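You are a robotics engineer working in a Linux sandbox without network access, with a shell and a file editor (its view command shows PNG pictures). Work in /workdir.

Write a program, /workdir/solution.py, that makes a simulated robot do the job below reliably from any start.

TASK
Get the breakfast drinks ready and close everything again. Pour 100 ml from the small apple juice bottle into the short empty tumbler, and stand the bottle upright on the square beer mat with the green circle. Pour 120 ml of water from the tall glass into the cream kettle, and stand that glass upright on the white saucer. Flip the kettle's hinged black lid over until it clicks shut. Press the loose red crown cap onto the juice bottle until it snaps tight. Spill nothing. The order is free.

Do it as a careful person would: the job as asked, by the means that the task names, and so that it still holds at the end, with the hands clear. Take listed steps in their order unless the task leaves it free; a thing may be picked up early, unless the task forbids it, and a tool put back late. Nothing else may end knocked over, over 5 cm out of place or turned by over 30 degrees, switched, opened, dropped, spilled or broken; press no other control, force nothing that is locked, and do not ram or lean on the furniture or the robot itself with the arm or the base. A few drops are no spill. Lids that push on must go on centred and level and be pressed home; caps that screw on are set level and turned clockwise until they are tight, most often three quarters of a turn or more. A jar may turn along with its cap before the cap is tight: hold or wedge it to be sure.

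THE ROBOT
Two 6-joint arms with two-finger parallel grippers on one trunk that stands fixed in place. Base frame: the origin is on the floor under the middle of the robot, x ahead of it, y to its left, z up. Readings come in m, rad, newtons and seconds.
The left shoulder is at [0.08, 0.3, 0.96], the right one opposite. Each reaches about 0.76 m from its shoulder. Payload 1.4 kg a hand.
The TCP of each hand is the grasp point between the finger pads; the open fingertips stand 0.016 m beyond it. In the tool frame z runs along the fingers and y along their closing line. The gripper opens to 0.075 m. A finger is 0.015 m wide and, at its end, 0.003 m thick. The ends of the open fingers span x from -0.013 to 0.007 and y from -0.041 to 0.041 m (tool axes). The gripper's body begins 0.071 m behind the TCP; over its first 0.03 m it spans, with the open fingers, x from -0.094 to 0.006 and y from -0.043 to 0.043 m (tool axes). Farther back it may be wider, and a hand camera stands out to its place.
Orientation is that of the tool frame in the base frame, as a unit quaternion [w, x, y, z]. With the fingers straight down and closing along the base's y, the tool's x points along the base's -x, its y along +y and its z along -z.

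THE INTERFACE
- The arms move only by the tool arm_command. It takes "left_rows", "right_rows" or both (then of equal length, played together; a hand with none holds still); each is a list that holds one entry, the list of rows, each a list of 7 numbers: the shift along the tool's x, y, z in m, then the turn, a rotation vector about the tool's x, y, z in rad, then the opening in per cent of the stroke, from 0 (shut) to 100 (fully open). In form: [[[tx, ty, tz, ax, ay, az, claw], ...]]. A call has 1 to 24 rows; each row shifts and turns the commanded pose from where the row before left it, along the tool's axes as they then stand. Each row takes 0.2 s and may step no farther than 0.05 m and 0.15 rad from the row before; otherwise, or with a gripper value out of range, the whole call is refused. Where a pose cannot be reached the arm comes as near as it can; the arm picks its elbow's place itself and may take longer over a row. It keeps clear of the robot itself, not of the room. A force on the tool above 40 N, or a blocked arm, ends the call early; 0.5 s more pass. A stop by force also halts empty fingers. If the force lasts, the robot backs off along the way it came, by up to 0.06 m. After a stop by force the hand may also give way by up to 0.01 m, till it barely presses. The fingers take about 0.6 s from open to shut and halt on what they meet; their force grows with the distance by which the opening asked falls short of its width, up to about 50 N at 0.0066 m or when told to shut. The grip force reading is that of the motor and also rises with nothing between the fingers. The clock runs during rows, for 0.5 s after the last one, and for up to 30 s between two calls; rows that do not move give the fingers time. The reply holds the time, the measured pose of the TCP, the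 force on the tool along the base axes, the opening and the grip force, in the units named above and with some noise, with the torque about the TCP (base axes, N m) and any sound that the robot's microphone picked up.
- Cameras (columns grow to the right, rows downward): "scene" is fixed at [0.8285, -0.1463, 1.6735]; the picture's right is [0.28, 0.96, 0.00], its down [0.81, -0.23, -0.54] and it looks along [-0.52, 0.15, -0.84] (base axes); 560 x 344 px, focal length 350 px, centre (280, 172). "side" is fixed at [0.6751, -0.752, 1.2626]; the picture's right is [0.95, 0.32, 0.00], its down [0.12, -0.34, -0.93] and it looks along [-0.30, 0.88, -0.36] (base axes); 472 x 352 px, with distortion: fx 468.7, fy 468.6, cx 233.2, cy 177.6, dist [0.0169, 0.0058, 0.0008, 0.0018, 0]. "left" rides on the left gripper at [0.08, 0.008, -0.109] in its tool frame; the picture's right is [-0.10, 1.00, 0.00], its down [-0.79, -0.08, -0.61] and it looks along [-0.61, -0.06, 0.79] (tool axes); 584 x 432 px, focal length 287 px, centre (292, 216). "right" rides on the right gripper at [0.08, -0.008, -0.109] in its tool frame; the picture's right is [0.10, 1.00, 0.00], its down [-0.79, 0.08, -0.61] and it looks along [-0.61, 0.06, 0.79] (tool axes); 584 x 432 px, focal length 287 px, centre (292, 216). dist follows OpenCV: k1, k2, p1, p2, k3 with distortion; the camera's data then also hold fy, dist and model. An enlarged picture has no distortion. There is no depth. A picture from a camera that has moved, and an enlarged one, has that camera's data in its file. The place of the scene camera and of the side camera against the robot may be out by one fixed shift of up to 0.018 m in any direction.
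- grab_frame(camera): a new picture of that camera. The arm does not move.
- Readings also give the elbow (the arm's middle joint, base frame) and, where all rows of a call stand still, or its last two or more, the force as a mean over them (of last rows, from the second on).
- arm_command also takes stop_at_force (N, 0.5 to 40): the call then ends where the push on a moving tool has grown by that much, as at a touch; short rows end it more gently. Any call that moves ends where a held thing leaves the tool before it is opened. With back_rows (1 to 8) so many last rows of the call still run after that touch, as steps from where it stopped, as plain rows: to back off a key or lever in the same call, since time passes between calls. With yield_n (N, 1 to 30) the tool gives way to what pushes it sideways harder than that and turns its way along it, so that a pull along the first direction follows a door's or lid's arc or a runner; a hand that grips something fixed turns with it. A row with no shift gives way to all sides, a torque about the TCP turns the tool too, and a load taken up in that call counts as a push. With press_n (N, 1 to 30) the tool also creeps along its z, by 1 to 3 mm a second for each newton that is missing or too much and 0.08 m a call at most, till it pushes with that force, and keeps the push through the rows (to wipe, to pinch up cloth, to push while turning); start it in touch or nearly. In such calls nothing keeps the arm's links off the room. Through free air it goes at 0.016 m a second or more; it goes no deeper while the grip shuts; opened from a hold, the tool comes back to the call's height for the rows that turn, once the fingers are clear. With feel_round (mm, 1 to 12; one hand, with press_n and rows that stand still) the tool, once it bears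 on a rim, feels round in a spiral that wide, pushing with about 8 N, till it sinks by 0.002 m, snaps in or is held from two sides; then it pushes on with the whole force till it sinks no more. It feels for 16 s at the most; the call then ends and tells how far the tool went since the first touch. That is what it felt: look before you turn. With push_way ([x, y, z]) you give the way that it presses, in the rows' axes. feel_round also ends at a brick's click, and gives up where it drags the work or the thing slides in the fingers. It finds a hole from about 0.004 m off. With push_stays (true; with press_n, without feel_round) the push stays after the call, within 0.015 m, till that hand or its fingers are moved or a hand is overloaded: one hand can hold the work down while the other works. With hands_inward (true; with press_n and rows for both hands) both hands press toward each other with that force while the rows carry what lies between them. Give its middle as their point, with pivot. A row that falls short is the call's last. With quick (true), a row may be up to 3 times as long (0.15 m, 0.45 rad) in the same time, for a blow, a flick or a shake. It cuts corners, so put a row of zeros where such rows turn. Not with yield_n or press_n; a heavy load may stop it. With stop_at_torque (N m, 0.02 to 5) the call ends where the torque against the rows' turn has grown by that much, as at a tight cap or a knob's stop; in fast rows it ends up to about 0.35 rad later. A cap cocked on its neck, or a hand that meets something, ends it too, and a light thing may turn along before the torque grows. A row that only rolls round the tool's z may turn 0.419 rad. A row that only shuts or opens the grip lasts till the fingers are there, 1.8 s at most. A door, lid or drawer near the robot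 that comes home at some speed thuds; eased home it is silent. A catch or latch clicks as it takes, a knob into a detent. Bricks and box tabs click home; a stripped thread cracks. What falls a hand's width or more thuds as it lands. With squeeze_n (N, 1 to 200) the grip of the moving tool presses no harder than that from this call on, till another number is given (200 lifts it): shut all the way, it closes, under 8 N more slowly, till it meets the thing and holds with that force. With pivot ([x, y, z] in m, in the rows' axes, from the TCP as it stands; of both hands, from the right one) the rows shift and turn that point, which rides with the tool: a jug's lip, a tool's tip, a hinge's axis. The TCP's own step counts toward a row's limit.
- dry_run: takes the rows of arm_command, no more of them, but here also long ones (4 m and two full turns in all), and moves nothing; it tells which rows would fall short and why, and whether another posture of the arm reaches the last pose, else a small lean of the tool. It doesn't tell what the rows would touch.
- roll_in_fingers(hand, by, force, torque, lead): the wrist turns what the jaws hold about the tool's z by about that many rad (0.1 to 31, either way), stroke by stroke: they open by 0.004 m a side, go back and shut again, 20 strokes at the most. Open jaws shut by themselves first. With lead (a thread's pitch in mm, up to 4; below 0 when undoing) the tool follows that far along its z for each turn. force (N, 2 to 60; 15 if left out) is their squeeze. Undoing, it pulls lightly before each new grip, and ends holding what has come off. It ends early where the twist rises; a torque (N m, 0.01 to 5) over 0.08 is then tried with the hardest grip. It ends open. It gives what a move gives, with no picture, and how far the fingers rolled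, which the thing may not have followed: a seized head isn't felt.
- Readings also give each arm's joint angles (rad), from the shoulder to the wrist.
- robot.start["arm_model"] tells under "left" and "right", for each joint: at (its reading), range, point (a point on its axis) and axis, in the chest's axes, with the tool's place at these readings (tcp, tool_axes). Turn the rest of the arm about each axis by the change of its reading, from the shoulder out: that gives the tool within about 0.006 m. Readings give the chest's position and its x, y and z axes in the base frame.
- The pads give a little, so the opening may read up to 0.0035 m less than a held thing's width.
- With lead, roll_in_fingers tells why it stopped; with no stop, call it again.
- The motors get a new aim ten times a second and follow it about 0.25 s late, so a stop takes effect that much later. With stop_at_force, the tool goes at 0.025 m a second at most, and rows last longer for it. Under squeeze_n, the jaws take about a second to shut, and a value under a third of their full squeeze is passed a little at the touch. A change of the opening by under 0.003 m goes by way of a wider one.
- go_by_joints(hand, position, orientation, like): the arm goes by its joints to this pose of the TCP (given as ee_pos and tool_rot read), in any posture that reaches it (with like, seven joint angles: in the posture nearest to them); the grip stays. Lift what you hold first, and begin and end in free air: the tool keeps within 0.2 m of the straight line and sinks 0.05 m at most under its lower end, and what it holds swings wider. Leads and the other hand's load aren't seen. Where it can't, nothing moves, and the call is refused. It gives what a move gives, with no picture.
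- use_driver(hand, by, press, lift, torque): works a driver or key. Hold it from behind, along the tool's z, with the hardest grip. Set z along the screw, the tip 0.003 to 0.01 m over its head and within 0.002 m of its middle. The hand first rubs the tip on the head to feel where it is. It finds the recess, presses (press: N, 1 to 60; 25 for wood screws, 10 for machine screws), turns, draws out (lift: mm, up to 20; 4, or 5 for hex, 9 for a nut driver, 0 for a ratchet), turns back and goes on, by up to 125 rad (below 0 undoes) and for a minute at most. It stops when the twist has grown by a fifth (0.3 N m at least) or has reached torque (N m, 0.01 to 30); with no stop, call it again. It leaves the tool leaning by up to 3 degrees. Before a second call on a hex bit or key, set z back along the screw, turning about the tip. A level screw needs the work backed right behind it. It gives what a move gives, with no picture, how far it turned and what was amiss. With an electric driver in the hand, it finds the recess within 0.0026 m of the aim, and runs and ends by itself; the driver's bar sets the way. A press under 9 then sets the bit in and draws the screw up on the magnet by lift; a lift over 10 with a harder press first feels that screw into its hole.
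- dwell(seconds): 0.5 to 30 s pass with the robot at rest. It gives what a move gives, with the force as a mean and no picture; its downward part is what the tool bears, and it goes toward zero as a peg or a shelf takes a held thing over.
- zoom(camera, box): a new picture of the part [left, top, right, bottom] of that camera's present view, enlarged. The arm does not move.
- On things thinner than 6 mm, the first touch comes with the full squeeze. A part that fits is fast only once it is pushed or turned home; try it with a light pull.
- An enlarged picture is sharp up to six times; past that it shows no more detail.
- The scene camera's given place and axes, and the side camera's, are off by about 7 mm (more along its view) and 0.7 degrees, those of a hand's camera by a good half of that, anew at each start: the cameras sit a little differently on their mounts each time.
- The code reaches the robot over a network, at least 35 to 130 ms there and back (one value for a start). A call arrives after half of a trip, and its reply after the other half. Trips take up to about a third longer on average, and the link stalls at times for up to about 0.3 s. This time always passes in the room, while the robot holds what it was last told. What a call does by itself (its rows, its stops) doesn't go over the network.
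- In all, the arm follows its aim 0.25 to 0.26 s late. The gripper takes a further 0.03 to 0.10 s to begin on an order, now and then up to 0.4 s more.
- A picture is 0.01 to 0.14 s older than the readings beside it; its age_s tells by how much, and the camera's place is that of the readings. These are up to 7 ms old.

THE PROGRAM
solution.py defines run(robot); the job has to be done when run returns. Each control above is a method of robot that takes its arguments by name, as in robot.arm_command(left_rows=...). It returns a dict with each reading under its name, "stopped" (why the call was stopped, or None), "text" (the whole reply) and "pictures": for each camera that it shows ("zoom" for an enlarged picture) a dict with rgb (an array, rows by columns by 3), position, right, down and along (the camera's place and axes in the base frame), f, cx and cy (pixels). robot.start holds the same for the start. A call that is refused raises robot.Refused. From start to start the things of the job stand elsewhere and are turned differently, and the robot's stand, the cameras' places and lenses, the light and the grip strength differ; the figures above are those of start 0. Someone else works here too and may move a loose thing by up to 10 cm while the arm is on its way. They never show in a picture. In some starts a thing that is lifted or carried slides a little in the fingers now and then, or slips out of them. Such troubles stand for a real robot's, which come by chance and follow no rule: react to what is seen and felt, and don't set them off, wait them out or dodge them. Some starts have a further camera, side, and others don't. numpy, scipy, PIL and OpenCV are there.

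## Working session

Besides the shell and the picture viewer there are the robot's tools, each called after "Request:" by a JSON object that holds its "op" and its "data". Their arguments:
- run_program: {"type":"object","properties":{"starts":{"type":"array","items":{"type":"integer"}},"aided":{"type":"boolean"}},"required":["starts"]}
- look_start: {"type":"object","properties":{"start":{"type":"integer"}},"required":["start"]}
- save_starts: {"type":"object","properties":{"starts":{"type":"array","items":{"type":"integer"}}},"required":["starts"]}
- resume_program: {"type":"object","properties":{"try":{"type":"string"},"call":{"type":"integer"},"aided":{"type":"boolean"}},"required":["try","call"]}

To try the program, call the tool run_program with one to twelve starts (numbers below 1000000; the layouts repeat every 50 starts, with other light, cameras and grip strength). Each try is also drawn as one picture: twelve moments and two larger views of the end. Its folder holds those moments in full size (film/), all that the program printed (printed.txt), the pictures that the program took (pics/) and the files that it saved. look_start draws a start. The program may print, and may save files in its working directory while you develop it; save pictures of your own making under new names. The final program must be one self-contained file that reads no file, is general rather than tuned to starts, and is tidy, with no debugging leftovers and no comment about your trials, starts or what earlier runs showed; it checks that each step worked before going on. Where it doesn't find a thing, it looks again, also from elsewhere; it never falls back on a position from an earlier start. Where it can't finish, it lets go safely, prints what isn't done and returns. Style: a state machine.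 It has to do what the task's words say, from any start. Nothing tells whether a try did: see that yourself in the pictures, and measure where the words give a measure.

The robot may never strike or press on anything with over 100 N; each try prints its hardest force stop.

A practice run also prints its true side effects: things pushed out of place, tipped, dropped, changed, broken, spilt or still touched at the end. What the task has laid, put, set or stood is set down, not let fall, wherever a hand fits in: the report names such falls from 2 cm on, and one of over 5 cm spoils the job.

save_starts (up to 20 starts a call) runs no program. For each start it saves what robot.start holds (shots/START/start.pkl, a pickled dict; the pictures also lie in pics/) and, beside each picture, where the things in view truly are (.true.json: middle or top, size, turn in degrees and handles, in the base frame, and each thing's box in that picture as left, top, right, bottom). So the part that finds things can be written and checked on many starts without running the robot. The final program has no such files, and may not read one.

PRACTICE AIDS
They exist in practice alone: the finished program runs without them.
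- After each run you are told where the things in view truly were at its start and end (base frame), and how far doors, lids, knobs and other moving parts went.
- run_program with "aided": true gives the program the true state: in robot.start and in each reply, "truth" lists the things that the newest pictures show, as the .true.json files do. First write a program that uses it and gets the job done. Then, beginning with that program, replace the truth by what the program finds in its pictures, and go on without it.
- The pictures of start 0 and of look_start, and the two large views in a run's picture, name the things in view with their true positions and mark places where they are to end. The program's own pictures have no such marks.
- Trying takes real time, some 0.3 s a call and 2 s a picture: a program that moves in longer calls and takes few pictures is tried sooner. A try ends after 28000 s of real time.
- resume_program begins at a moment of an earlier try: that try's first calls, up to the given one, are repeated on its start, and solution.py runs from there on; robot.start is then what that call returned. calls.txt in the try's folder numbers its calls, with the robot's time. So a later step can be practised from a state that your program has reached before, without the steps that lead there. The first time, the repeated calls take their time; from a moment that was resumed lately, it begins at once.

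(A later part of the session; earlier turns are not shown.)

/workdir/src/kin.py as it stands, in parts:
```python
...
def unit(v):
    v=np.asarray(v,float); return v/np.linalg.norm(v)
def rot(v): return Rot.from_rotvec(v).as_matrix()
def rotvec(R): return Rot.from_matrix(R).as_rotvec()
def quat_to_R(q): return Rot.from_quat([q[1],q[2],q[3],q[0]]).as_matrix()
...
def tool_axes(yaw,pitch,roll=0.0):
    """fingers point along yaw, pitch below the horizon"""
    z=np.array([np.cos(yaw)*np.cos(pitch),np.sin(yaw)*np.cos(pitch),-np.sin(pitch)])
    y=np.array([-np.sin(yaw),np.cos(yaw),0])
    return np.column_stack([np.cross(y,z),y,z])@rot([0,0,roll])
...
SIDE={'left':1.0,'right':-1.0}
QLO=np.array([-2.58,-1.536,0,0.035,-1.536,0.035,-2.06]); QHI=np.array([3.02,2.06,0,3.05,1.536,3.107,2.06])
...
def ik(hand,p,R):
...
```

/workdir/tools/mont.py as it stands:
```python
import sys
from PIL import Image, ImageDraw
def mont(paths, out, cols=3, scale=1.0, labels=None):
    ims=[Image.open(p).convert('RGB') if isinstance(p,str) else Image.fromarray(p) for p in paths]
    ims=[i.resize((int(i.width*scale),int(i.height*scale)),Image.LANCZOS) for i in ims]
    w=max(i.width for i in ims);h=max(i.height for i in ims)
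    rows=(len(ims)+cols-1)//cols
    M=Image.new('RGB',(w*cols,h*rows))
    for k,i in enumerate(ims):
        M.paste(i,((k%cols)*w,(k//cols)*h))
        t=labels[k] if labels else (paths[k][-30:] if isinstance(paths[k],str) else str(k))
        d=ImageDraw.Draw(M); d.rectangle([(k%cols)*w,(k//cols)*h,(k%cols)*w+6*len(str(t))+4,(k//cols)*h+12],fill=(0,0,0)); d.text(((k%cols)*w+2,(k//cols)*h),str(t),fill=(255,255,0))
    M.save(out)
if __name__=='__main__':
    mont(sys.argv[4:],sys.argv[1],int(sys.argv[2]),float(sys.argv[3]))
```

```bash
cd /workdir; d=$(ls -d runs/* | tail -1); ls $d $d/pics; cat $d/printed.txt
```

```text
runs/004_start0:
calls.txt
film
film.png
log.pkl
pics
printed.txt
solution.py

runs/004_start0/pics:
000_left.json
000_left.png
000_right.json
000_right.png
000_scene.json
000_scene.png
000_side.json
000_side.png
011_left.json
011_left.png
left n 6 t 1.9 err [-0.0016 -0.0001 -0.0061] [ 0.0634  0.7379 -0.3379] [-1.6, 1.0, -4.3] [] None 2.0606579780578613
time: 1.9
left_ee_pos: [0.3484, 0.2999, 1.0439]
left_tool_rot: [0.178, 0.003, 0.984, 0.0]
left_contact_force: [-1.6, 1.0, -4.3]
left_wrist_torque: [0.0, -0.06, 0.02]
left_width: 0.0749
left_finger_force: 0.0
left_joint angles: [0.0, -0.073, 0.0, 1.639, 1.216, 1.571, -0.005]
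left_elbow: [0.0601, 0.3012, 1.2243]
right_ee_pos: [0.3064, -0.3007, 0.8845]
right_tool_rot: [0.002, 0.0, 1.0, 0.002]
right_contact_force: [-0.9, 0.3, -0.8]
right_wrist_torque: [-0.03, 0.03, -0.02]
right_width: 0.075
right_finger_force: 0.0
right_joint angles: [-0.005, 0.138, 0.0, 2.065, 0.934, 1.567, -0.003]
right_elbow: [0.1134, -0.2993, 1.2209]
left joints allow a turn about the tool's z of: [2.094, -2.094]
chest position: [0.0003, 0.0, 0.9601]
chest axes: [[1.0, 0.0, 0.0], [0.0, 1.0, 0.0], [0.0, 0.0, 1.0]]
left n 1 t 2.7 err [-0.0015 -0.0001 -0.006 ] [ 0.0634  0.6251 -0.3378] [-0.5, -0.1, -1.6] [] None 0.7733664512634277
left n 1 t 3.5 err [-0.0015 -0.0001 -0.0059] [ 0.0634  0.6251 -0.3378] [-0.4, -0.1, -1.7] [] None 0.7719902992248535
right n 8 t 5.7 err [ 0.0002 -0.0007  0.    ] [-0.0451  0.4968 -0.2774] [-0.8, 3.4, -4.8] [] None 2.240854024887085
left n 7 t 7.7 err [0.0001 0.0018 0.0001] [0.1223 0.266  0.1779] [1.5, 0.1, 3.7] [] None 2.082371711730957
left n 5 t 9.3 err [-0.0003  0.0011  0.0003] [ 0.0985  0.2997 -0.095 ] [3.1, -0.8, 4.2] [] None 1.5926272869110107
left n 6 t 11.1 err [-0.0002 -0.0026 -0.0007] [ 0.3758 -0.0918 -0.0729] [-2.5, -5.5, -2.2] [] None 1.6989569664001465
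left n 10 t 13.5 err [ 0.0015 -0.0011 -0.0009] [-7.0237  8.9579  4.8047] [1.7, 2.3, -0.6] [] None 2.4863600730895996
taken 1.385866641998291
time: 15.2
left_ee_pos: [0.4015, 0.3489, 0.999]
left_tool_rot: [0.551, 0.622, 0.556, -0.032]
left_contact_force: [2.0, 2.2, 1.2]
left_mean force: [2.51, 2.47, 0.81]
left_wrist_torque: [-0.04, 0.07, 0.02]
left_width: 0.0749
left_finger_force: 0.1
left_joint angles: [-0.548, -0.063, 0.0, 2.114, 0.808, 0.419, -2.047]
left_elbow: [0.062, 0.3039, 1.2254]
right_ee_pos: [0.2504, -0.4509, 1.0504]
right_tool_rot: [0.179, 0.149, 0.972, -0.029]
right_contact_force: [-0.5, 1.8, -2.9]
right_mean force: [-0.72, 1.6, -2.3]
right_wrist_torque: [-0.04, -0.04, -0.03]
right_width: 0.075
right_finger_force: 0.2
right_joint angles: [-0.696, -0.229, 0.0, 1.742, 1.288, 1.438, -0.37]
right_elbow: [0.0292, -0.2752, 1.2172]
chest position: [0.0003, 0.0, 0.9601]
chest axes: [[1.0, 0.0, 0.0], [0.0, 1.0, 0.0], [0.0, 0.0, 1.0]] 1.6336135864257812
left hand would fall short: row 1 (row 1: the arm is stretched; short by 0.051 m and 0.0 rad; no clear posture reaches the last pose from here) 0.26863908767700195
time: 16.9
left_ee_pos: [0.4492, 0.3011, 1.0928]
left_tool_rot: [0.501, 0.001, 0.866, -0.001]
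left_contact_force: [-2.4, 0.2, -5.1]
left_wrist_torque: [0.04, -0.06, -0.03]
left_width: 0.0749
left_finger_force: 0.1
left_joint angles: [-0.005, -0.257, 0.0, 1.927, 0.422, 1.566, -0.003]
left_elbow: [0.016, 0.2995, 1.2132]
right_ee_pos: [0.2504, -0.451, 1.0505]
right_tool_rot: [0.179, 0.149, 0.972, -0.029]
right_contact_force: [-0.5, 1.1, -2.2]
right_wrist_torque: [-0.03, 0.01, -0.02]
right_width: 0.075
right_finger_force: 0.0
right_joint angles: [-0.696, -0.229, 0.0, 1.742, 1.288, 1.438, -0.37]
right_elbow: [0.0292, -0.2752, 1.2172]
chest position: [0.0003, 0.0, 0.9601]
chest axes: [[1.0, 0.0, 0.0], [0.0, 1.0, 0.0], [0.0, 0.0, 1.0]] 2.0050923824310303
left n 1 t 17.7 err [-0.0008  0.0005 -0.007 ] [ 0.0184  1.0949 -0.2555] [-0.7, 0.2, -2.2] [] None 1.2291467189788818
```

```bash
cd /workdir; cat > src/devbase.py <<'E'
import pickle,time
LOG=[]
class Rec:
    def __init__(s,robot): s.r=robot; s.start=robot.start; s.Refused=robot.Refused; s.log('start',{},robot.start,0)
    def log(s,name,kw,rep,dt):
        e={k:v for k,v in rep.items() if k!='pictures'}
        e['pictures']={c:{k:v for k,v in p.items() if k!='rgb'} for c,p in rep.get('pictures',{}).items()}
        LOG.append((name,kw,e,dt)); pickle.dump(LOG,open('log.pkl','wb'))
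    def __getattr__(s,name):
        def f(**kw):
            t=time.time(); rep=getattr(s.r,name)(**kw); s.log(name,kw,rep,time.time()-t); return rep
        return f
def rows_between(p0,R0,p1,R1,claw,step=0.04,turn=0.14,hold=0):
    w=rotvec(R0.T@R1); n=max(1,int(np.ceil(max(np.linalg.norm(p1-p0)/step,np.linalg.norm(w)/turn))))
    rows=[];R=R0
    for i in range(n):
        rows.append([*(R.T@(p1-p0)/n),*(w/n),claw]); R=R@rot(w/n)
    rows+=[[0,0,0,0,0,0,claw]]*hold
    return [[float(x) for x in r] for r in rows]
OUT=open('out.txt','w')
def say(*a): print(*a,file=OUT,flush=True)
class Dev:
    def __init__(s,robot):
        np.set_printoptions(precision=4,suppress=True,linewidth=200)
        s.r=Rec(robot); st=s.r.start; s.rep=st
        s.cmd={h:(np.array(st[h+'_ee_pos']),quat_to_R(st[h+'_tool_rot'])) for h in SIDE}
        s.claw={h:100 for h in SIDE}
        s.T={t['name']:t for t in st.get('truth',[])}; s.pics=dict(st['pictures'])
    def go(s,h,p,R,claw=None,step=0.04,turn=0.14,hold=0,**kw):
        p=np.array(p,float)
        if claw is not None: s.claw[h]=claw
        rows=rows_between(*s.cmd[h],p,R,s.claw[h],step,turn,hold)
        while rows:
            rep=s.r.arm_command(**{h+'_rows':[rows[:24]]},**kw); rows=rows[24:]
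            if rep['stopped']: break
        s.cmd[h]=(p,R); s.rep=rep
        say(len(LOG)-1,h,'t',rep['time'],'err',np.array(rep[h+'_ee_pos'])-p,np.degrees(rotvec(quat_to_R(rep[h+'_tool_rot'])@R.T)).round(1),'F',rep[h+'_contact_force'],'w',rep[h+'_width'],rep[h+'_finger_force'],rep['stopped'],[l for l in rep['text'].split('\n') if not l.startswith(('left','right','chest','time'))])
        if rep['stopped']: s.cmd[h]=(np.array(rep[h+'_ee_pos']),quat_to_R(rep[h+'_tool_rot']))
        return rep
    def note(s,rep):
        for t in rep.get('truth',[]): s.T[t['name']]=t
    def grab(s,cam):
        rep=s.r.grab_frame(camera=cam); s.note(rep); s.pics[cam]=rep['pictures'][cam]; return s.pics[cam]
    def zoom(s,cam,c,rad):
        p=s.pics[cam]; H,W=p['rgb'].shape[:2]
        d=np.array(c)-p['position']; z=d@p['along']; u=p['cx']+p['f']*(d@p['right'])/z; v=p['cy']+p['f']*(d@p['down'])/z
        r=p['f']/z*rad
        b=[int(np.clip(u-r,0,W)),int(np.clip(v-r,0,H)),int(np.clip(u+r,0,W)),int(np.clip(v+r,0,H))]
        try:
            rep=s.r.zoom(camera=cam,box=b); s.note(rep); return rep['pictures']['zoom']
        except s.r.Refused as e: say('refused',e)
    def true(s,n): return np.array(s.T[n]['centre'])
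E
cat > src/exp2.py <<'E'
def run(robot):
    D=Dev(robot); rng=np.random.default_rng(1)
    tgt=np.array([0.45,0.08,0.76])
    D.go('left',[0.30,0.36,1.08],tool_axes(0,1.1))
    D.go('right',[0.28,-0.36,1.08],tool_axes(0,1.1))
    park={h:D.cmd[h] for h in SIDE}
    D.grab('scene'); D.grab('side')
    for h in SIDE:
        D.zoom('side',D.cmd[h][0]+[0,0,0.08],0.15); D.zoom('scene',D.cmd[h][0]+[0,0,0.08],0.15)
    for h in SIDE:
        s=SIDE[h]; n=0
        while n<14:
            p=np.array([rng.uniform(0.18,0.42),s*rng.uniform(0.05,0.45),rng.uniform(1.08,1.2)])
            d=unit(tgt+rng.normal(0,0.04,3)-p)
            yaw=np.arctan2(d[1],d[0]); pitch=-np.arcsin(d[2])+rng.uniform(0.1,0.6)
            R=tool_axes(yaw,pitch,rng.uniform(-0.9,0.9))
            ok=True
            p0,R0=D.cmd[h]
            for t in np.linspace(0.1,1,10):
                q=ik(h,p0+(p-p0)*t,R0@rot(t*rotvec(R0.T@R)))
                if q is None or (q<QLO+0.1*(QHI>0)).any() or (q>QHI-0.1*(QHI>0)).any(): ok=False;break
            if not ok: continue
            D.go(h,p,R,hold=1); D.grab(h); n+=1
        D.go(h,*park[h])
E
cat src/kin.py src/devbase.py src/exp2.py > solution.py
```

```text
(no output)
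```

Request:
{"op": "run_program", "data": {"starts": [0,2,7], "aided": true}}

```text
start 0: the program ran to its end; ended at 71 s after 66 calls; force stops 0; side effects: none; picture: runs/005_start0/film.png
truly, at the start (base frame, m): apple juice bottle middle [0.604, 0.117, 0.841], turned -54.0 degrees; whisky tumbler middle [0.471, 0.176, 0.79], turned 65.0 degrees; beer mat middle [0.256, 0.205, 0.747], turned -73.0 degrees; highball glass middle [0.52, -0.016, 0.821], turned -1.0 degrees; kettle middle [0.508, -0.222, 0.844], turned -166.0 degrees; left saucer middle [0.282, -0.064, 0.753], turned 93.0 degrees; kettle lid middle [0.488, -0.227, 1.002], turned to 81.8 degrees (shut 0.0, open 82.0); kettle switch middle [0.462, -0.134, 0.768], turned to 0.0 degrees (shut 0.0, open 14.0); crown cap middle [0.3, 0.06, 0.75], turned 90.0 degrees; table menu middle [0.77, 0.14, 0.816], turned -90.0 degrees
truly, at the end (base frame, m): apple juice bottle middle [0.604, 0.117, 0.841], turned -54.0 degrees; whisky tumbler middle [0.471, 0.176, 0.79], turned 65.0 degrees; beer mat middle [0.256, 0.205, 0.747], turned -73.0 degrees; highball glass middle [0.52, -0.016, 0.821], turned -1.0 degrees; kettle middle [0.508, -0.222, 0.844], turned -166.0 degrees; left saucer middle [0.282, -0.064, 0.753], turned 93.0 degrees; kettle lid middle [0.488, -0.227, 1.002], turned to 81.8 degrees (shut 0.0, open 82.0); kettle switch middle [0.462, -0.134, 0.768], turned to 0.0 degrees (shut 0.0, open 14.0); crown cap middle [0.3, 0.06, 0.75], turned 90.0 degrees
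truly, parts that move: kettle lid turns from 0 (shut) to 82 (open) degrees: 81.8 at the start, 81.8 to 81.8 on the way, 81.8 at the end; kettle switch turns from 0 (shut) to 14 (open) degrees: 0 at the start, 0 to 0 on the way, 0 at the end

start 2: the program ran to its end; ended at 69 s after 66 calls; force stops 0; side effects: none; picture: runs/005_start2/film.png
truly, at the start (base frame, m): apple juice bottle middle [0.693, 0.192, 0.841], turned 73.0 degrees; whisky tumbler middle [0.512, 0.363, 0.79], turned 78.0 degrees; beer mat middle [0.359, 0.298, 0.747], turned -54.0 degrees; highball glass middle [0.482, -0.016, 0.821], turned 136.0 degrees; kettle middle [0.656, -0.026, 0.844], turned 80.0 degrees; left saucer middle [0.33, 0.043, 0.753], turned 162.0 degrees; kettle lid middle [0.659, -0.005, 1.002], turned to 81.8 degrees (shut 0.0, open 82.0); crown cap middle [0.35, 0.16, 0.75], turned 90.0 degrees; table menu middle [0.82, 0.24, 0.816], turned -90.0 degrees
truly, at the end (base frame, m): apple juice bottle middle [0.693, 0.192, 0.841], turned 73.0 degrees; whisky tumbler middle [0.512, 0.363, 0.79], turned 78.0 degrees; beer mat middle [0.359, 0.298, 0.747], turned -54.0 degrees; highball glass middle [0.482, -0.016, 0.821], turned 136.0 degrees; kettle middle [0.656, -0.026, 0.844], turned 80.0 degrees; left saucer middle [0.33, 0.043, 0.753], turned 162.0 degrees; kettle lid middle [0.659, -0.005, 1.002], turned to 81.8 degrees (shut 0.0, open 82.0); crown cap middle [0.35, 0.16, 0.75], turned 90.0 degrees
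truly, parts that move: kettle lid turns from 0 (shut) to 82 (open) degrees: 81.8 at the start, 81.8 to 81.8 on the way, 81.8 at the end

start 7: the program ran to its end; ended at 71 s after 66 calls; force stops 0; side effects: none; picture: runs/005_start7/film.png
truly, at the start (base frame, m): apple juice bottle middle [0.581, 0.233, 0.841], turned 47.0 degrees; whisky tumbler middle [0.777, 0.165, 0.79], turned 159.0 degrees; beer mat middle [0.382, 0.214, 0.747], turned 30.0 degrees; highball glass middle [0.515, 0.091, 0.821], turned 120.0 degrees; kettle middle [0.591, -0.15, 0.844], turned -174.0 degrees; left saucer middle [0.366, -0.145, 0.753], turned -170.0 degrees; kettle lid middle [0.569, -0.153, 1.002], turned to 81.8 degrees (shut 0.0, open 82.0); crown cap middle [0.4, 0.11, 0.75], turned 90.0 degrees; kettle switch middle [0.557, -0.056, 0.768], turned to 0.0 degrees (shut 0.0, open 14.0)
truly, at the end (base frame, m): apple juice bottle middle [0.581, 0.233, 0.841], turned 47.0 degrees; whisky tumbler middle [0.777, 0.165, 0.79], turned 159.0 degrees; beer mat middle [0.382, 0.214, 0.747], turned 30.0 degrees; highball glass middle [0.515, 0.091, 0.821], turned 120.0 degrees; kettle middle [0.591, -0.15, 0.844], turned -174.0 degrees; left saucer middle [0.366, -0.145, 0.753], turned -170.0 degrees; kettle lid middle [0.569, -0.153, 1.002], turned to 81.8 degrees (shut 0.0, open 82.0); crown cap middle [0.4, 0.11, 0.75], turned 90.0 degrees
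truly, parts that move: kettle lid turns from 0 (shut) to 82 (open) degrees: 81.8 at the start, 81.8 to 81.8 on the way, 81.8 at the end; kettle switch turns from 0 (shut) to 14 (open) degrees: 0 at the start, 0 to 0 on the way, 0 at the end
```

```bash
cd /workdir; ls runs; d=$(ls -d runs/* | tail -1); cat $d/out.txt | cut -c1-150; python3 tools/mont.py view/a.png 4 0.75 $(ls $d/pics/*.png | sed -n '7,22p')
```

```text
003_start0
004_start0
005_start0
005_start2
005_start7
1 left t 1.8 err [ 0.0011 -0.0005 -0.0022] [0.3 0.4 0.2] F [-1.4, -1.6, -2.7] w 0.0752 0.1 None []
2 right t 3.6 err [ 0.0024  0.0014 -0.0027] [-0.   0.5 -0.4] F [-0.2, 2.7, -4.3] w 0.0751 0.0 None []
9 left t 6.9 err [-0.0004  0.0033 -0.0006] [0.1 0.  0.5] F [-2.5, -0.2, -1.9] w 0.0752 0.0 None []
11 left t 9.5 err [ 0.0018  0.0006 -0.0019] [-0.2 -0.1 -0.1] F [1.4, -0.3, -1.1] w 0.0752 0.2 None []
13 left t 11.9 err [0.0006 0.0004 0.0003] [-0.5 -0.2 -0.4] F [0.4, 1.2, -1.1] w 0.0752 0.0 None []
15 left t 14.8 err [0.003  0.0007 0.0025] [-0.1 -0.4  0.2] F [0.2, -3.1, 2.7] w 0.0752 0.0 None []
17 left t 16.8 err [ 0.0009  0.0011 -0.0016] [ 0.5 -0.5 -0.3] F [-0.2, -2.4, -1.5] w 0.0752 0.0 None []
19 left t 19.4 err [ 0.0003 -0.0006 -0.0022] [-0.5  0.1  0.3] F [0.1, 1.9, -3.4] w 0.0752 0.0 None []
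21 left t 22.5 err [-0.0029  0.0015 -0.0019] [ 0.5  0.2 -0.3] F [-2.0, -0.7, -2.0] w 0.0752 0.1 None []
23 left t 24.7 err [-0.0007 -0.0008  0.001 ] [-0.2 -0.1  0.1] F [0.5, 0.8, 2.5] w 0.0752 0.1 None []
25 left t 26.9 err [-0.0012  0.0007 -0.0014] [-0.5 -0.1  0.4] F [-0.9, 1.6, -3.4] w 0.0752 0.2 None []
27 left t 28.2 err [-0.0013 -0.001   0.0035] [-0.5  0.2 -0.2] F [0.8, 0.1, 1.9] w 0.0752 0.0 None []
29 left t 30.0 err [ 0.0009 -0.0017 -0.0035] [-0.   0.1  0.2] F [-1.1, -1.3, -0.4] w 0.0752 0.0 None []
31 left t 32.0 err [ 0.0006 -0.0001  0.0024] [-0.1 -0.2  0.6] F [-0.8, 1.3, 2.1] w 0.0752 0.1 None []
33 left t 34.3 err [-0.0006 -0.0015 -0.0006] [-0.5 -0.1 -0.1] F [0.1, 2.5, -3.1] w 0.0752 0.1 None []
35 left t 36.5 err [-0.     -0.0002 -0.0005] [ 0.2  0.1 -0.4] F [1.2, -2.0, 1.8] w 0.0752 0.1 None []
37 left t 38.6 err [-0.0046 -0.0005 -0.0005] [0.  0.4 0.5] F [-3.4, -2.3, -5.2] w 0.0752 0.0 None []
38 right t 40.9 err [-0.0008 -0.0034 -0.0027] [-0.4  0.   0. ] F [-0.6, -1.7, 0.1] w 0.0751 0.1 None []
40 right t 42.5 err [ 0.0003  0.0016 -0.004 ] [ 0.1  0.4 -0.1] F [0.6, -2.9, -5.5] w 0.0751 0.1 None []
42 right t 44.0 err [0.0007 0.0001 0.0001] [-0.3 -0.4 -0.3] F [0.5, 1.0, 1.4] w 0.0751 0.2 None []
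44 right t 46.0 err [-0.0019 -0.0004 -0.003 ] [ 0.1 -0.   0.1] F [1.0, -2.6, -3.8] w 0.0751 0.0 None []
46 right t 48.7 err [-0.0001  0.0009 -0.0009] [-0.8 -0.   0.7] F [1.2, 2.7, 2.7] w 0.0751 0.0 None []
48 right t 50.2 err [0.0018 0.0023 0.0007] [ 0.4  0.1 -0.1] F [2.0, 1.3, 2.7] w 0.0751 0.1 None []
50 right t 51.8 err [-0.0011 -0.0008  0.0015] [ 0.  -0.   0.1] F [-1.4, -0.7, 0.7] w 0.0751 0.1 None []
52 right t 54.1 err [-0.0002 -0.     -0.0007] [-0.1 -0.1 -0.2] F [-3.2, 0.0, -2.9] w 0.0751 0.0 None []
54 right t 57.4 err [ 0.0012  0.0018 -0.    ] [ 0.3 -0.4  0.1] F [1.4, -0.9, 1.9] w 0.0751 0.0 None []
56 right t 59.8 err [ 0.0026 -0.0003  0.0023] [-0.3 -0.3 -0. ] F [0.6, 2.0, 2.1] w 0.0751 0.0 None []
58 right t 62.3 err [ 0.0012 -0.0012 -0.0029] [-0.1  0.1  0.2] F [1.3, -1.5, -3.0] w 0.0751 0.1 None []
60 right t 64.3 err [ 0.0001  0.0007 -0.0027] [-0.5  0.2 -0.3] F [-3.5, 2.0, -4.2] w 0.0751 0.0 None []
62 right t 66.8 err [ 0.0015  0.0019 -0.0011] [-0.   0.3 -0.3] F [0.5, -1.4, 0.0] w 0.0751 0.0 None []
64 right t 68.5 err [-0.0014  0.0024 -0.    ] [-0.4  0.2  0.8] F [1.2, 1.8, 3.4] w 0.0751 0.1 None []
66 right t 70.6 err [-0.0014  0.0047 -0.0023] [-0.2  0.4 -0.1] F [-2.0, 2.6, -4.8] w 0.0751 0.0 None []
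```

View /workdir/view/a.png

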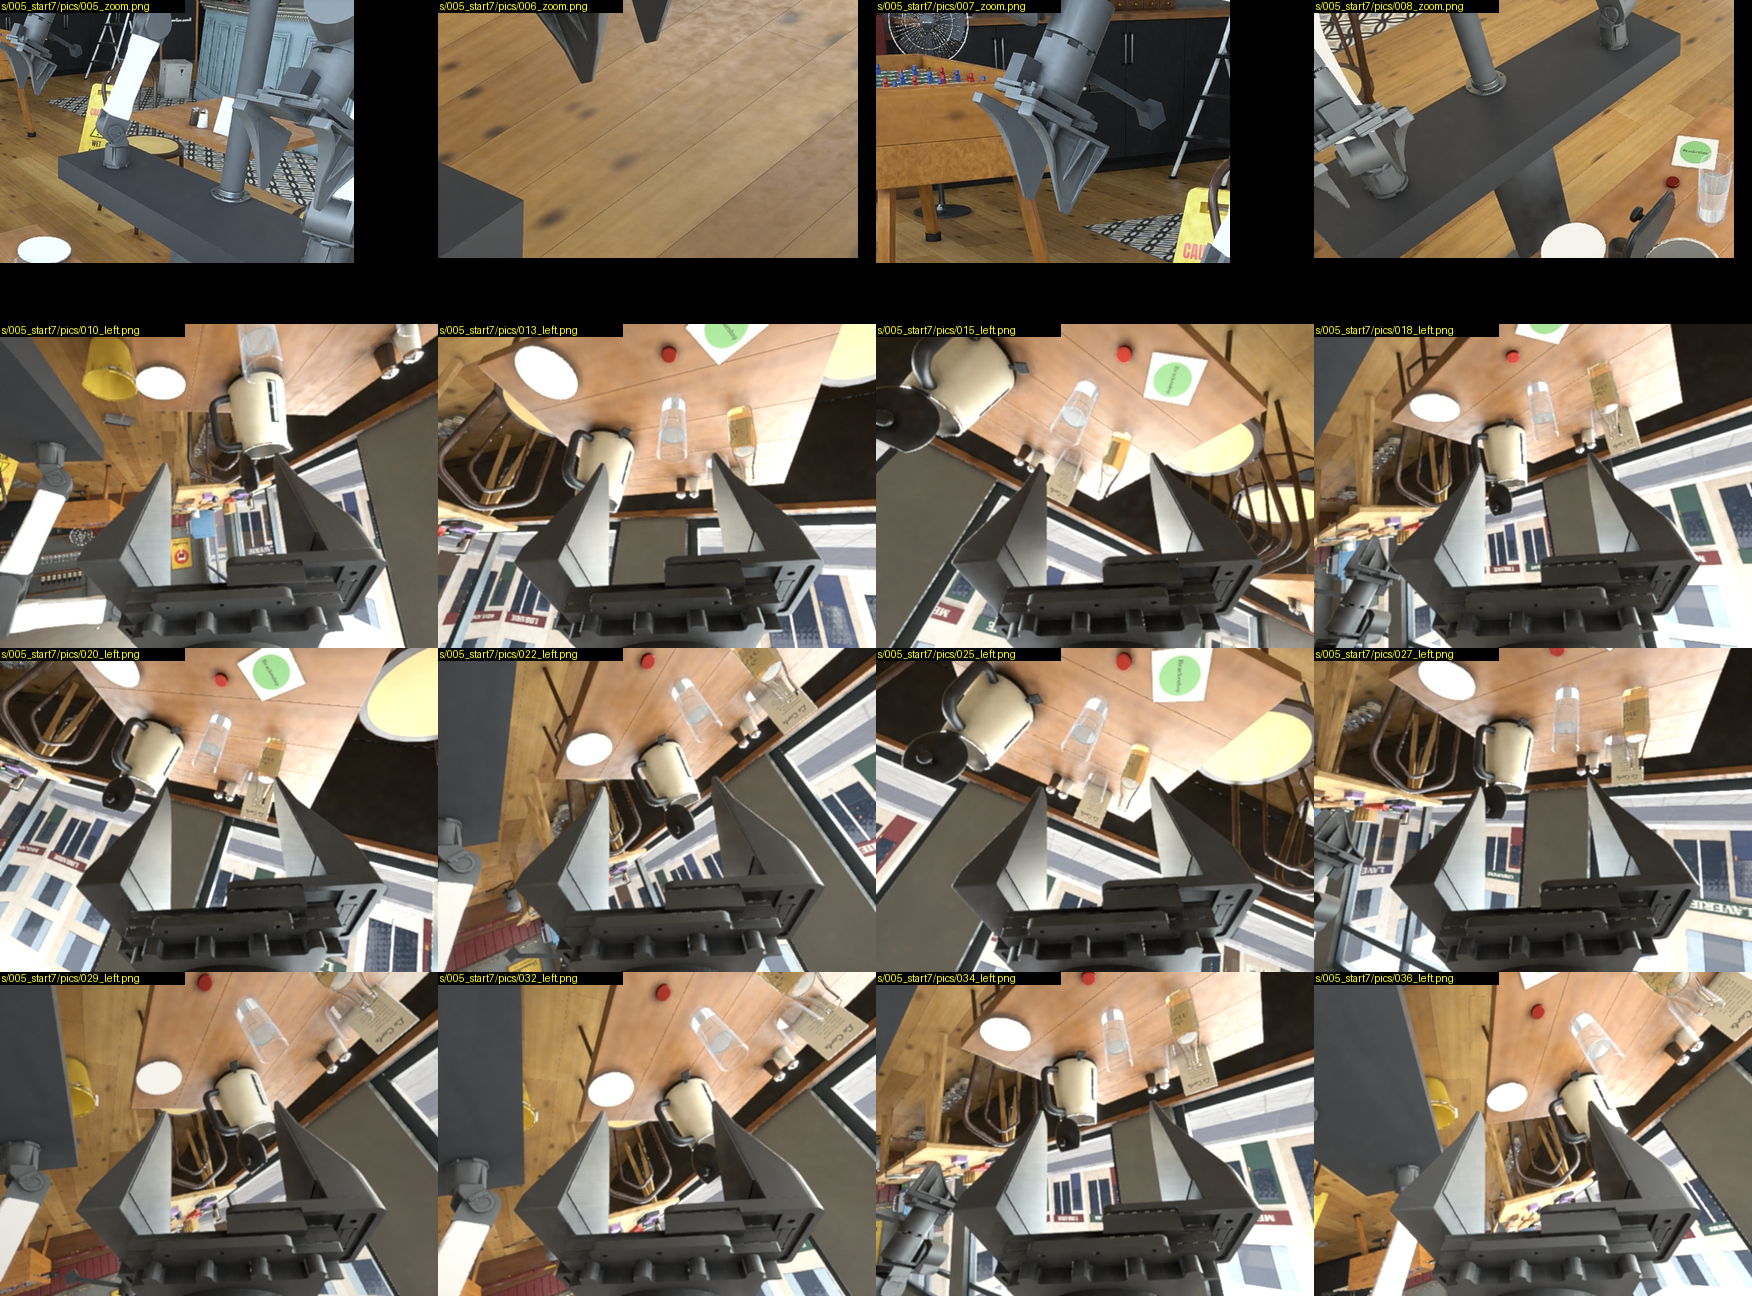

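```bash
cd /workdir; cat > tools/runio.py <<'E'
import pickle,glob,json,os,re,sys
import numpy as np, cv2
from PIL import Image
sys.path.insert(0,'/workdir/src')
def load(run):
    """list of (index,name,kw,reply) with rgb attached to pictures"""
    d=run if os.path.isdir(run) else '/workdir/runs/'+run
    L=pickle.load(open(d+'/log.pkl','rb'))
    files=sorted(f for f in glob.glob(d+'/pics/*.png') if re.match(r'\d+_(left|right|scene|side|zoom)\.png',os.path.basename(f)))
    files.sort(key=lambda f:int(os.path.basename(f).split('_')[0]))
    out=[];state={}
    first=[f for f in files if os.path.basename(f).startswith('000_')]; rest=[f for f in files if f not in first]
    k=0
    for i,(name,kw,rep,dt) in enumerate(L):
        state.update({a:b for a,b in rep.items() if a not in('pictures','truth')})
        for c,p in rep['pictures'].items():
            if name=='start': f=d+'/pics/000_%s.png'%c
            else:
                f=rest[k] if k<len(rest) else None; k+=1
            p['file']=f; p['cam']=kw.get('camera',c); p['state']=dict(state); p['truth']=rep.get('truth'); p['i']=i; p['zoom']=(c=='zoom')
        out.append((name,kw,rep))
    return out
def pics(run,cam=None):
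    P=[]
    for name,kw,rep in load(run):
        for c,p in rep['pictures'].items():
            if (cam is None or p['cam']==cam) and p['file'] and os.path.exists(p['file']):
                p['rgb']=np.array(Image.open(p['file']).convert('RGB')); P.append(p)
    return P
def axes(p):
    M=np.array([p['right'],p['down'],p['along']]); U,_,V=np.linalg.svd(M); return U@V
def proj(p,X):
    c=(np.asarray(X)-p['position'])@axes(p).T
    return np.stack([p['cx']+p['f']*c[...,0]/c[...,2],p['cy']+p['f']*c[...,1]/c[...,2]],-1)
E
cat > tools/sfm.py <<'E'
from runio import *; from kin import *
from scipy.optimize import least_squares
from scipy.sparse import lil_matrix
np.set_printoptions(precision=2,suppress=True,linewidth=200)
def blob(mask,uv,rad):
    n,lab,st,cen=cv2.connectedComponentsWithStats(mask.astype(np.uint8))
    best=None
    for i in range(1,n):
        x,y,w,h,a=st[i]
        if x==0 or y==0 or x+w>=mask.shape[1] or y+h>=mask.shape[0]: continue
        if np.hypot(*(cen[i]-uv))<45 and 0.25*np.pi*rad**2<a<2.0*np.pi*rad**2:
            c=cv2.convexHull(cv2.findNonZero((lab==i).astype(np.uint8))); m=cv2.moments(c)
            best=np.array([m['m10'],m['m01']])/m['m00']+0.5
    return best
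def solve(run):
    P=[p for p in pics(run) if p['cam'] in('left','right') and not p['zoom']]
    T={t['name']:t for t in load(run)[0][2]['truth']}
    sift=cv2.SIFT_create(1500,contrastThreshold=0.02,enable_precise_upscale=True)
    mask=np.full((432,584),255,np.uint8)
    cv2.fillPoly(mask,[np.array([(60,432),(65,310),(200,160),(235,160),(235,300),(345,300),(345,160),(385,160),(530,310),(530,432)])],0)
    F=[sift.detectAndCompute(cv2.cvtColor(p['rgb'],cv2.COLOR_RGB2GRAY),mask) for p in P]
    K=[np.array([k.pt for k in f[0]])+0.5 for f in F]
    def rays(p,uv): 
        d=np.c_[(uv-[p['cx'],p['cy']])/p['f'],np.ones(len(uv))]; return d/np.linalg.norm(d,axis=1)[:,None]
    bf=cv2.BFMatcher(); pairs=[]
    for i in range(len(P)):
        for j in range(i):
            m=[a for a,b in bf.knnMatch(F[i][1],F[j][1],k=2) if a.distance<0.7*b.distance]
            if len(m)<20: continue
            a=rays(P[i],K[i][[x.queryIdx for x in m]]); b=rays(P[j],K[j][[x.trainIdx for x in m]])
            E,inl=cv2.findEssentialMat(a[:,:2]/a[:,2:],b[:,:2]/b[:,2:],np.eye(3),cv2.RANSAC,0.999,1.0/287)
            if inl is None or inl.sum()<20: continue
            inl=inl.ravel()>0; pairs.append((i,j,a[inl][:80],b[inl][:80]))
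    obs=[]
    for i,p in enumerate(P):
        im=p['rgb'].astype(float); r,g,b=im[...,0],im[...,1],im[...,2]
        for n,rad,mk,z in (('crown cap',0.015,(r>1.9*g)&(r>1.9*b)&(r>60),0.750),('beer mat',0.036,(g>r+12)&(g>b+25),0.749)):
            X=np.array([*T[n]['centre'][:2],z]); dist=(X-p['position'])@p['along']
            if dist<0.05: continue
            uv=blob(mk,proj(p,X),rad*p['f']/dist)
            if uv is not None: obs.append((i,X,uv,rad if n=='beer mat' else 0))
    R0=[axes(p) for p in P]; C0=np.array([p['position'] for p in P])
    th=np.linspace(0,2*np.pi,24,endpoint=False)
    def res(x):
        x=x.reshape(-1,6); R=[R0[i]@rot(-x[i,3:]) for i in range(len(P))]; C=C0+x[:,:3]
        out=[]
        for i,j,a,b in pairs:
            A=a@R[i]; B=b@R[j]; t=unit(C[i]-C[j]); n1=np.cross(t,B); n2=np.cross(t,A)
            out.append((A*n1).sum(1)/np.sqrt((n1**2).sum(1)+(n2**2).sum(1)+1e-9)*287/0.5)
        for i,X,uv,rad in obs:
            c=(X+rad*np.c_[np.cos(th),np.sin(th),0*th]-C[i])@R[i].T; u=[292,216]+286.9*c[:,:2]/c[:,2:]
            out.append(((u.max(0)+u.min(0))/2-uv)/0.3)
        out.append((x/[0.02,0.02,0.02,0.1,0.1,0.1]).ravel())
        return np.concatenate(out)
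    n=len(res(np.zeros(6*len(P)))); S=lil_matrix((n,6*len(P))); k=0
    for i,j,a,b in pairs: S[k:k+len(a),6*i:6*i+6]=1; S[k:k+len(a),6*j:6*j+6]=1; k+=len(a)
    for o in obs: S[k:k+2,6*o[0]:6*o[0]+6]=1; k+=2
    for i in range(6*len(P)): S[k+i,i]=1
    x=np.zeros(6*len(P))
    for fs in (20,3,1):
      for it in range(6):
        r=res(x); J=np.zeros((n,len(x)))
        from scipy.optimize._numdiff import approx_derivative
        J=approx_derivative(res,x,method='2-point',abs_step=1e-6,sparsity=S).toarray() if False else approx_derivative(res,x,method='2-point',abs_step=1e-6)
        w=1/(1+(r/fs)**2); x=x-np.linalg.solve(J.T@(J*w[:,None]),J.T@(w*r))
    r=res(x); print(run,len(pairs),len(obs),'med',np.median(abs(r)), 'obs',np.abs(r[k-2*len(obs):k]).mean()*0.3)
    w=1/(1+r**2); sd=np.sqrt(np.diag(np.linalg.inv(J.T@(J*w[:,None])))).reshape(-1,6)
    x=x.reshape(-1,6); out=[]
    for p,xi,s in zip(P,x,sd):
        h=p['cam']; out.append(dict(h=h,q=np.array(p['state'][h+'_joint angles']),p=np.array(p['state'][h+'_ee_pos']),R=quat_to_R(p['state'][h+'_tool_rot']),C=p['position'],dx=xi,sd=s,Rc=axes(p)))
    pickle.dump(out,open('/workdir/view/sfm_%s.pkl'%run,'wb'))
    return out
if __name__=='__main__':
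    for run in sys.argv[1:]:
        out=solve(run)
        if run==sys.argv[1]:
          for o in out: print(o['h'][0],o['q'][[0,1,3,4,5,6]],'dC',o['dx'][:3]*1000,'dR tool',np.degrees(o['R'].T@o['dx'][3:]),'sd',(o['sd'][:3].max()*1000).round(1))
E
cd tools; time OMP_NUM_THREADS=1 python3 sfm.py 005_start7 005_start0 005_start2
```

```text
005_start7 124 38 med 0.6576349792731175 obs 0.7003291971521315
r [-0.01  0.47  1.63  1.04  1.58 -0.01] dC [0. 0. 0.] dR tool [0. 0. 0.] sd 20.0
l [ 0.01  0.46  1.62  1.06  1.57 -0.  ] dC [0.63 5.13 4.82] dR tool [ 0.15 -1.08  3.65] sd 15.5
l [ 0.02  0.13  1.31  1.43  0.9  -1.08] dC [  91.62  -99.12 -133.13] dR tool [-64.37  -4.24 -75.28] sd 7.4
l [ 0.52 -0.17  1.58  1.32  1.58  0.37] dC [ 8.   28.38 12.52] dR tool [ 3.76 -0.93  2.73] sd 3.4
l [ 0.68 -0.14  1.55  1.35  1.8   1.37] dC [-14.99  37.21 -10.97] dR tool [5.93 0.67 3.56] sd 3.3
l [ 0.16 -0.74  1.91  1.37  1.37 -0.33] dC [10.38 30.17  8.55] dR tool [ 2.29 -2.99  2.71] sd 3.4
l [-0.18 -0.61  1.9   1.42  1.11 -0.01] dC [ 6.56 30.82  5.23] dR tool [ 2.56 -0.81  3.36] sd 3.2
l [ 1.03 -0.54  1.82  1.34  1.95  0.03] dC [ 8.91 22.91 11.04] dR tool [ 2.64 -3.54  1.67] sd 3.4
l [ 0.47 -0.26  1.6   1.31  1.62  0.95] dC [-1.78 31.74 -7.15] dR tool [4.57 0.01 3.36] sd 3.4
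l [ 0.57 -0.7   1.95  1.2   1.57  0.27] dC [ 8.86 24.96 12.11] dR tool [ 3.24 -1.83  2.02] sd 3.3
l [ 0.63 -0.27  1.53  1.4   1.62 -0.4 ] dC [ 3.55 21.29 -6.65] dR tool [ 0.59 -4.53  2.66] sd 3.6
l [ 0.92 -0.28  1.65  1.36  1.81 -0.15] dC [  6.2   27.08 -11.27] dR tool [ 1.52 -5.45  2.5 ] sd 3.3
l [ 0.35 -0.56  1.69  1.41  1.45 -0.16] dC [12.81 28.83  6.86] dR tool [ 2.73 -2.64  2.57] sd 3.5
l [ 0.38 -0.46  1.75  1.41  1.4  -0.82] dC [-0.71 16.95 19.11] dR tool [ 0.12 -2.88  2.27] sd 3.9
l [ 0.99 -0.26  1.58  1.37  1.98  0.48] dC [ 5.82 24.33 14.12] dR tool [ 3.66 -1.78  1.84] sd 3.4
l [ 0.83 -0.31  1.68  1.33  1.9   1.06] dC [-1.17  9.09 22.78] dR tool [2.42 0.59 2.27] sd 3.4
r [ 0.59 -0.3   1.71  1.21  1.33  0.07] dC [ -1.22 -11.02  -0.94] dR tool [-0.57 -0.91 -2.3 ] sd 3.5
r [ 0.82 -0.34  1.47  1.41  1.6  -0.08] dC [-0.26 -9.63 -3.82] dR tool [-0.7  -1.06 -2.11] sd 3.9
r [ 0.3  -0.58  1.71  1.42  1.28 -0.6 ] dC [-0.4  -7.23 -5.13] dR tool [-0.27 -1.37 -2.35] sd 3.8
r [ 1.19 -0.07  1.44  1.4   1.79 -0.25] dC [  3.87  -4.89 -10.61] dR tool [-0.06 -1.37 -2.43] sd 3.6
r [ 0.79 -0.02  1.42  1.41  1.54  0.53] dC [-0.88 -9.03 -2.63] dR tool [-1.18 -0.5  -2.65] sd 3.6
r [ 0.96 -0.17  1.51  1.42  1.7   0.34] dC [ -1.13 -12.25  -0.58] dR tool [-1.07 -0.8  -2.28] sd 3.7
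r [ 0.7  -0.68  1.94  1.2   1.55  0.15] dC [ -3.13 -11.15  -1.59] dR tool [-0.91 -0.94 -2.66] sd 3.8
r [ 0.48 -0.09  1.5   1.31  1.34 -0.99] dC [  1.69   6.4  -20.69] dR tool [ 0.88 -1.67 -3.02] sd 3.8
r [ 0.63 -0.42  1.76  1.31  1.52  0.71] dC [ -4.69 -11.04  13.68] dR tool [-0.77  0.45 -1.95] sd 3.8
r [ 0.06 -0.79  1.99  1.31  1.08 -0.55] dC [-2.   -9.07 -2.47] dR tool [-0.1  -1.78 -2.86] sd 3.9
r [ 1.1  -0.61  1.93  1.18  1.99  1.36] dC [-103.2    81.1    25.01] dR tool [ 2.88 -3.24 -0.12] sd 5.6
r [ 0.04 -0.1   1.41  1.39  1.03 -0.12] dC [  1.19  -4.5  -14.62] dR tool [-1.03 -1.23 -2.52] sd 3.9
r [ 0.67 -0.29  1.54  1.36  1.47 -0.54] dC [  3.65  14.36 -37.61] dR tool [ 1.42 -2.17 -2.43] sd 3.6
r [ 0.64 -0.34  1.72  1.23  1.5  -0.04] dC [-2.46 -9.4  -2.4 ] dR tool [-0.78 -1.04 -2.52] sd 3.5
005_start0 70 29 med 0.68806193138638 obs 1.103940480433295
005_start2 86 32 med 0.6808921489713262 obs 2.1508431180307337
real	4m33.843s
user	4m37.281s
sys	0m3.302s
```

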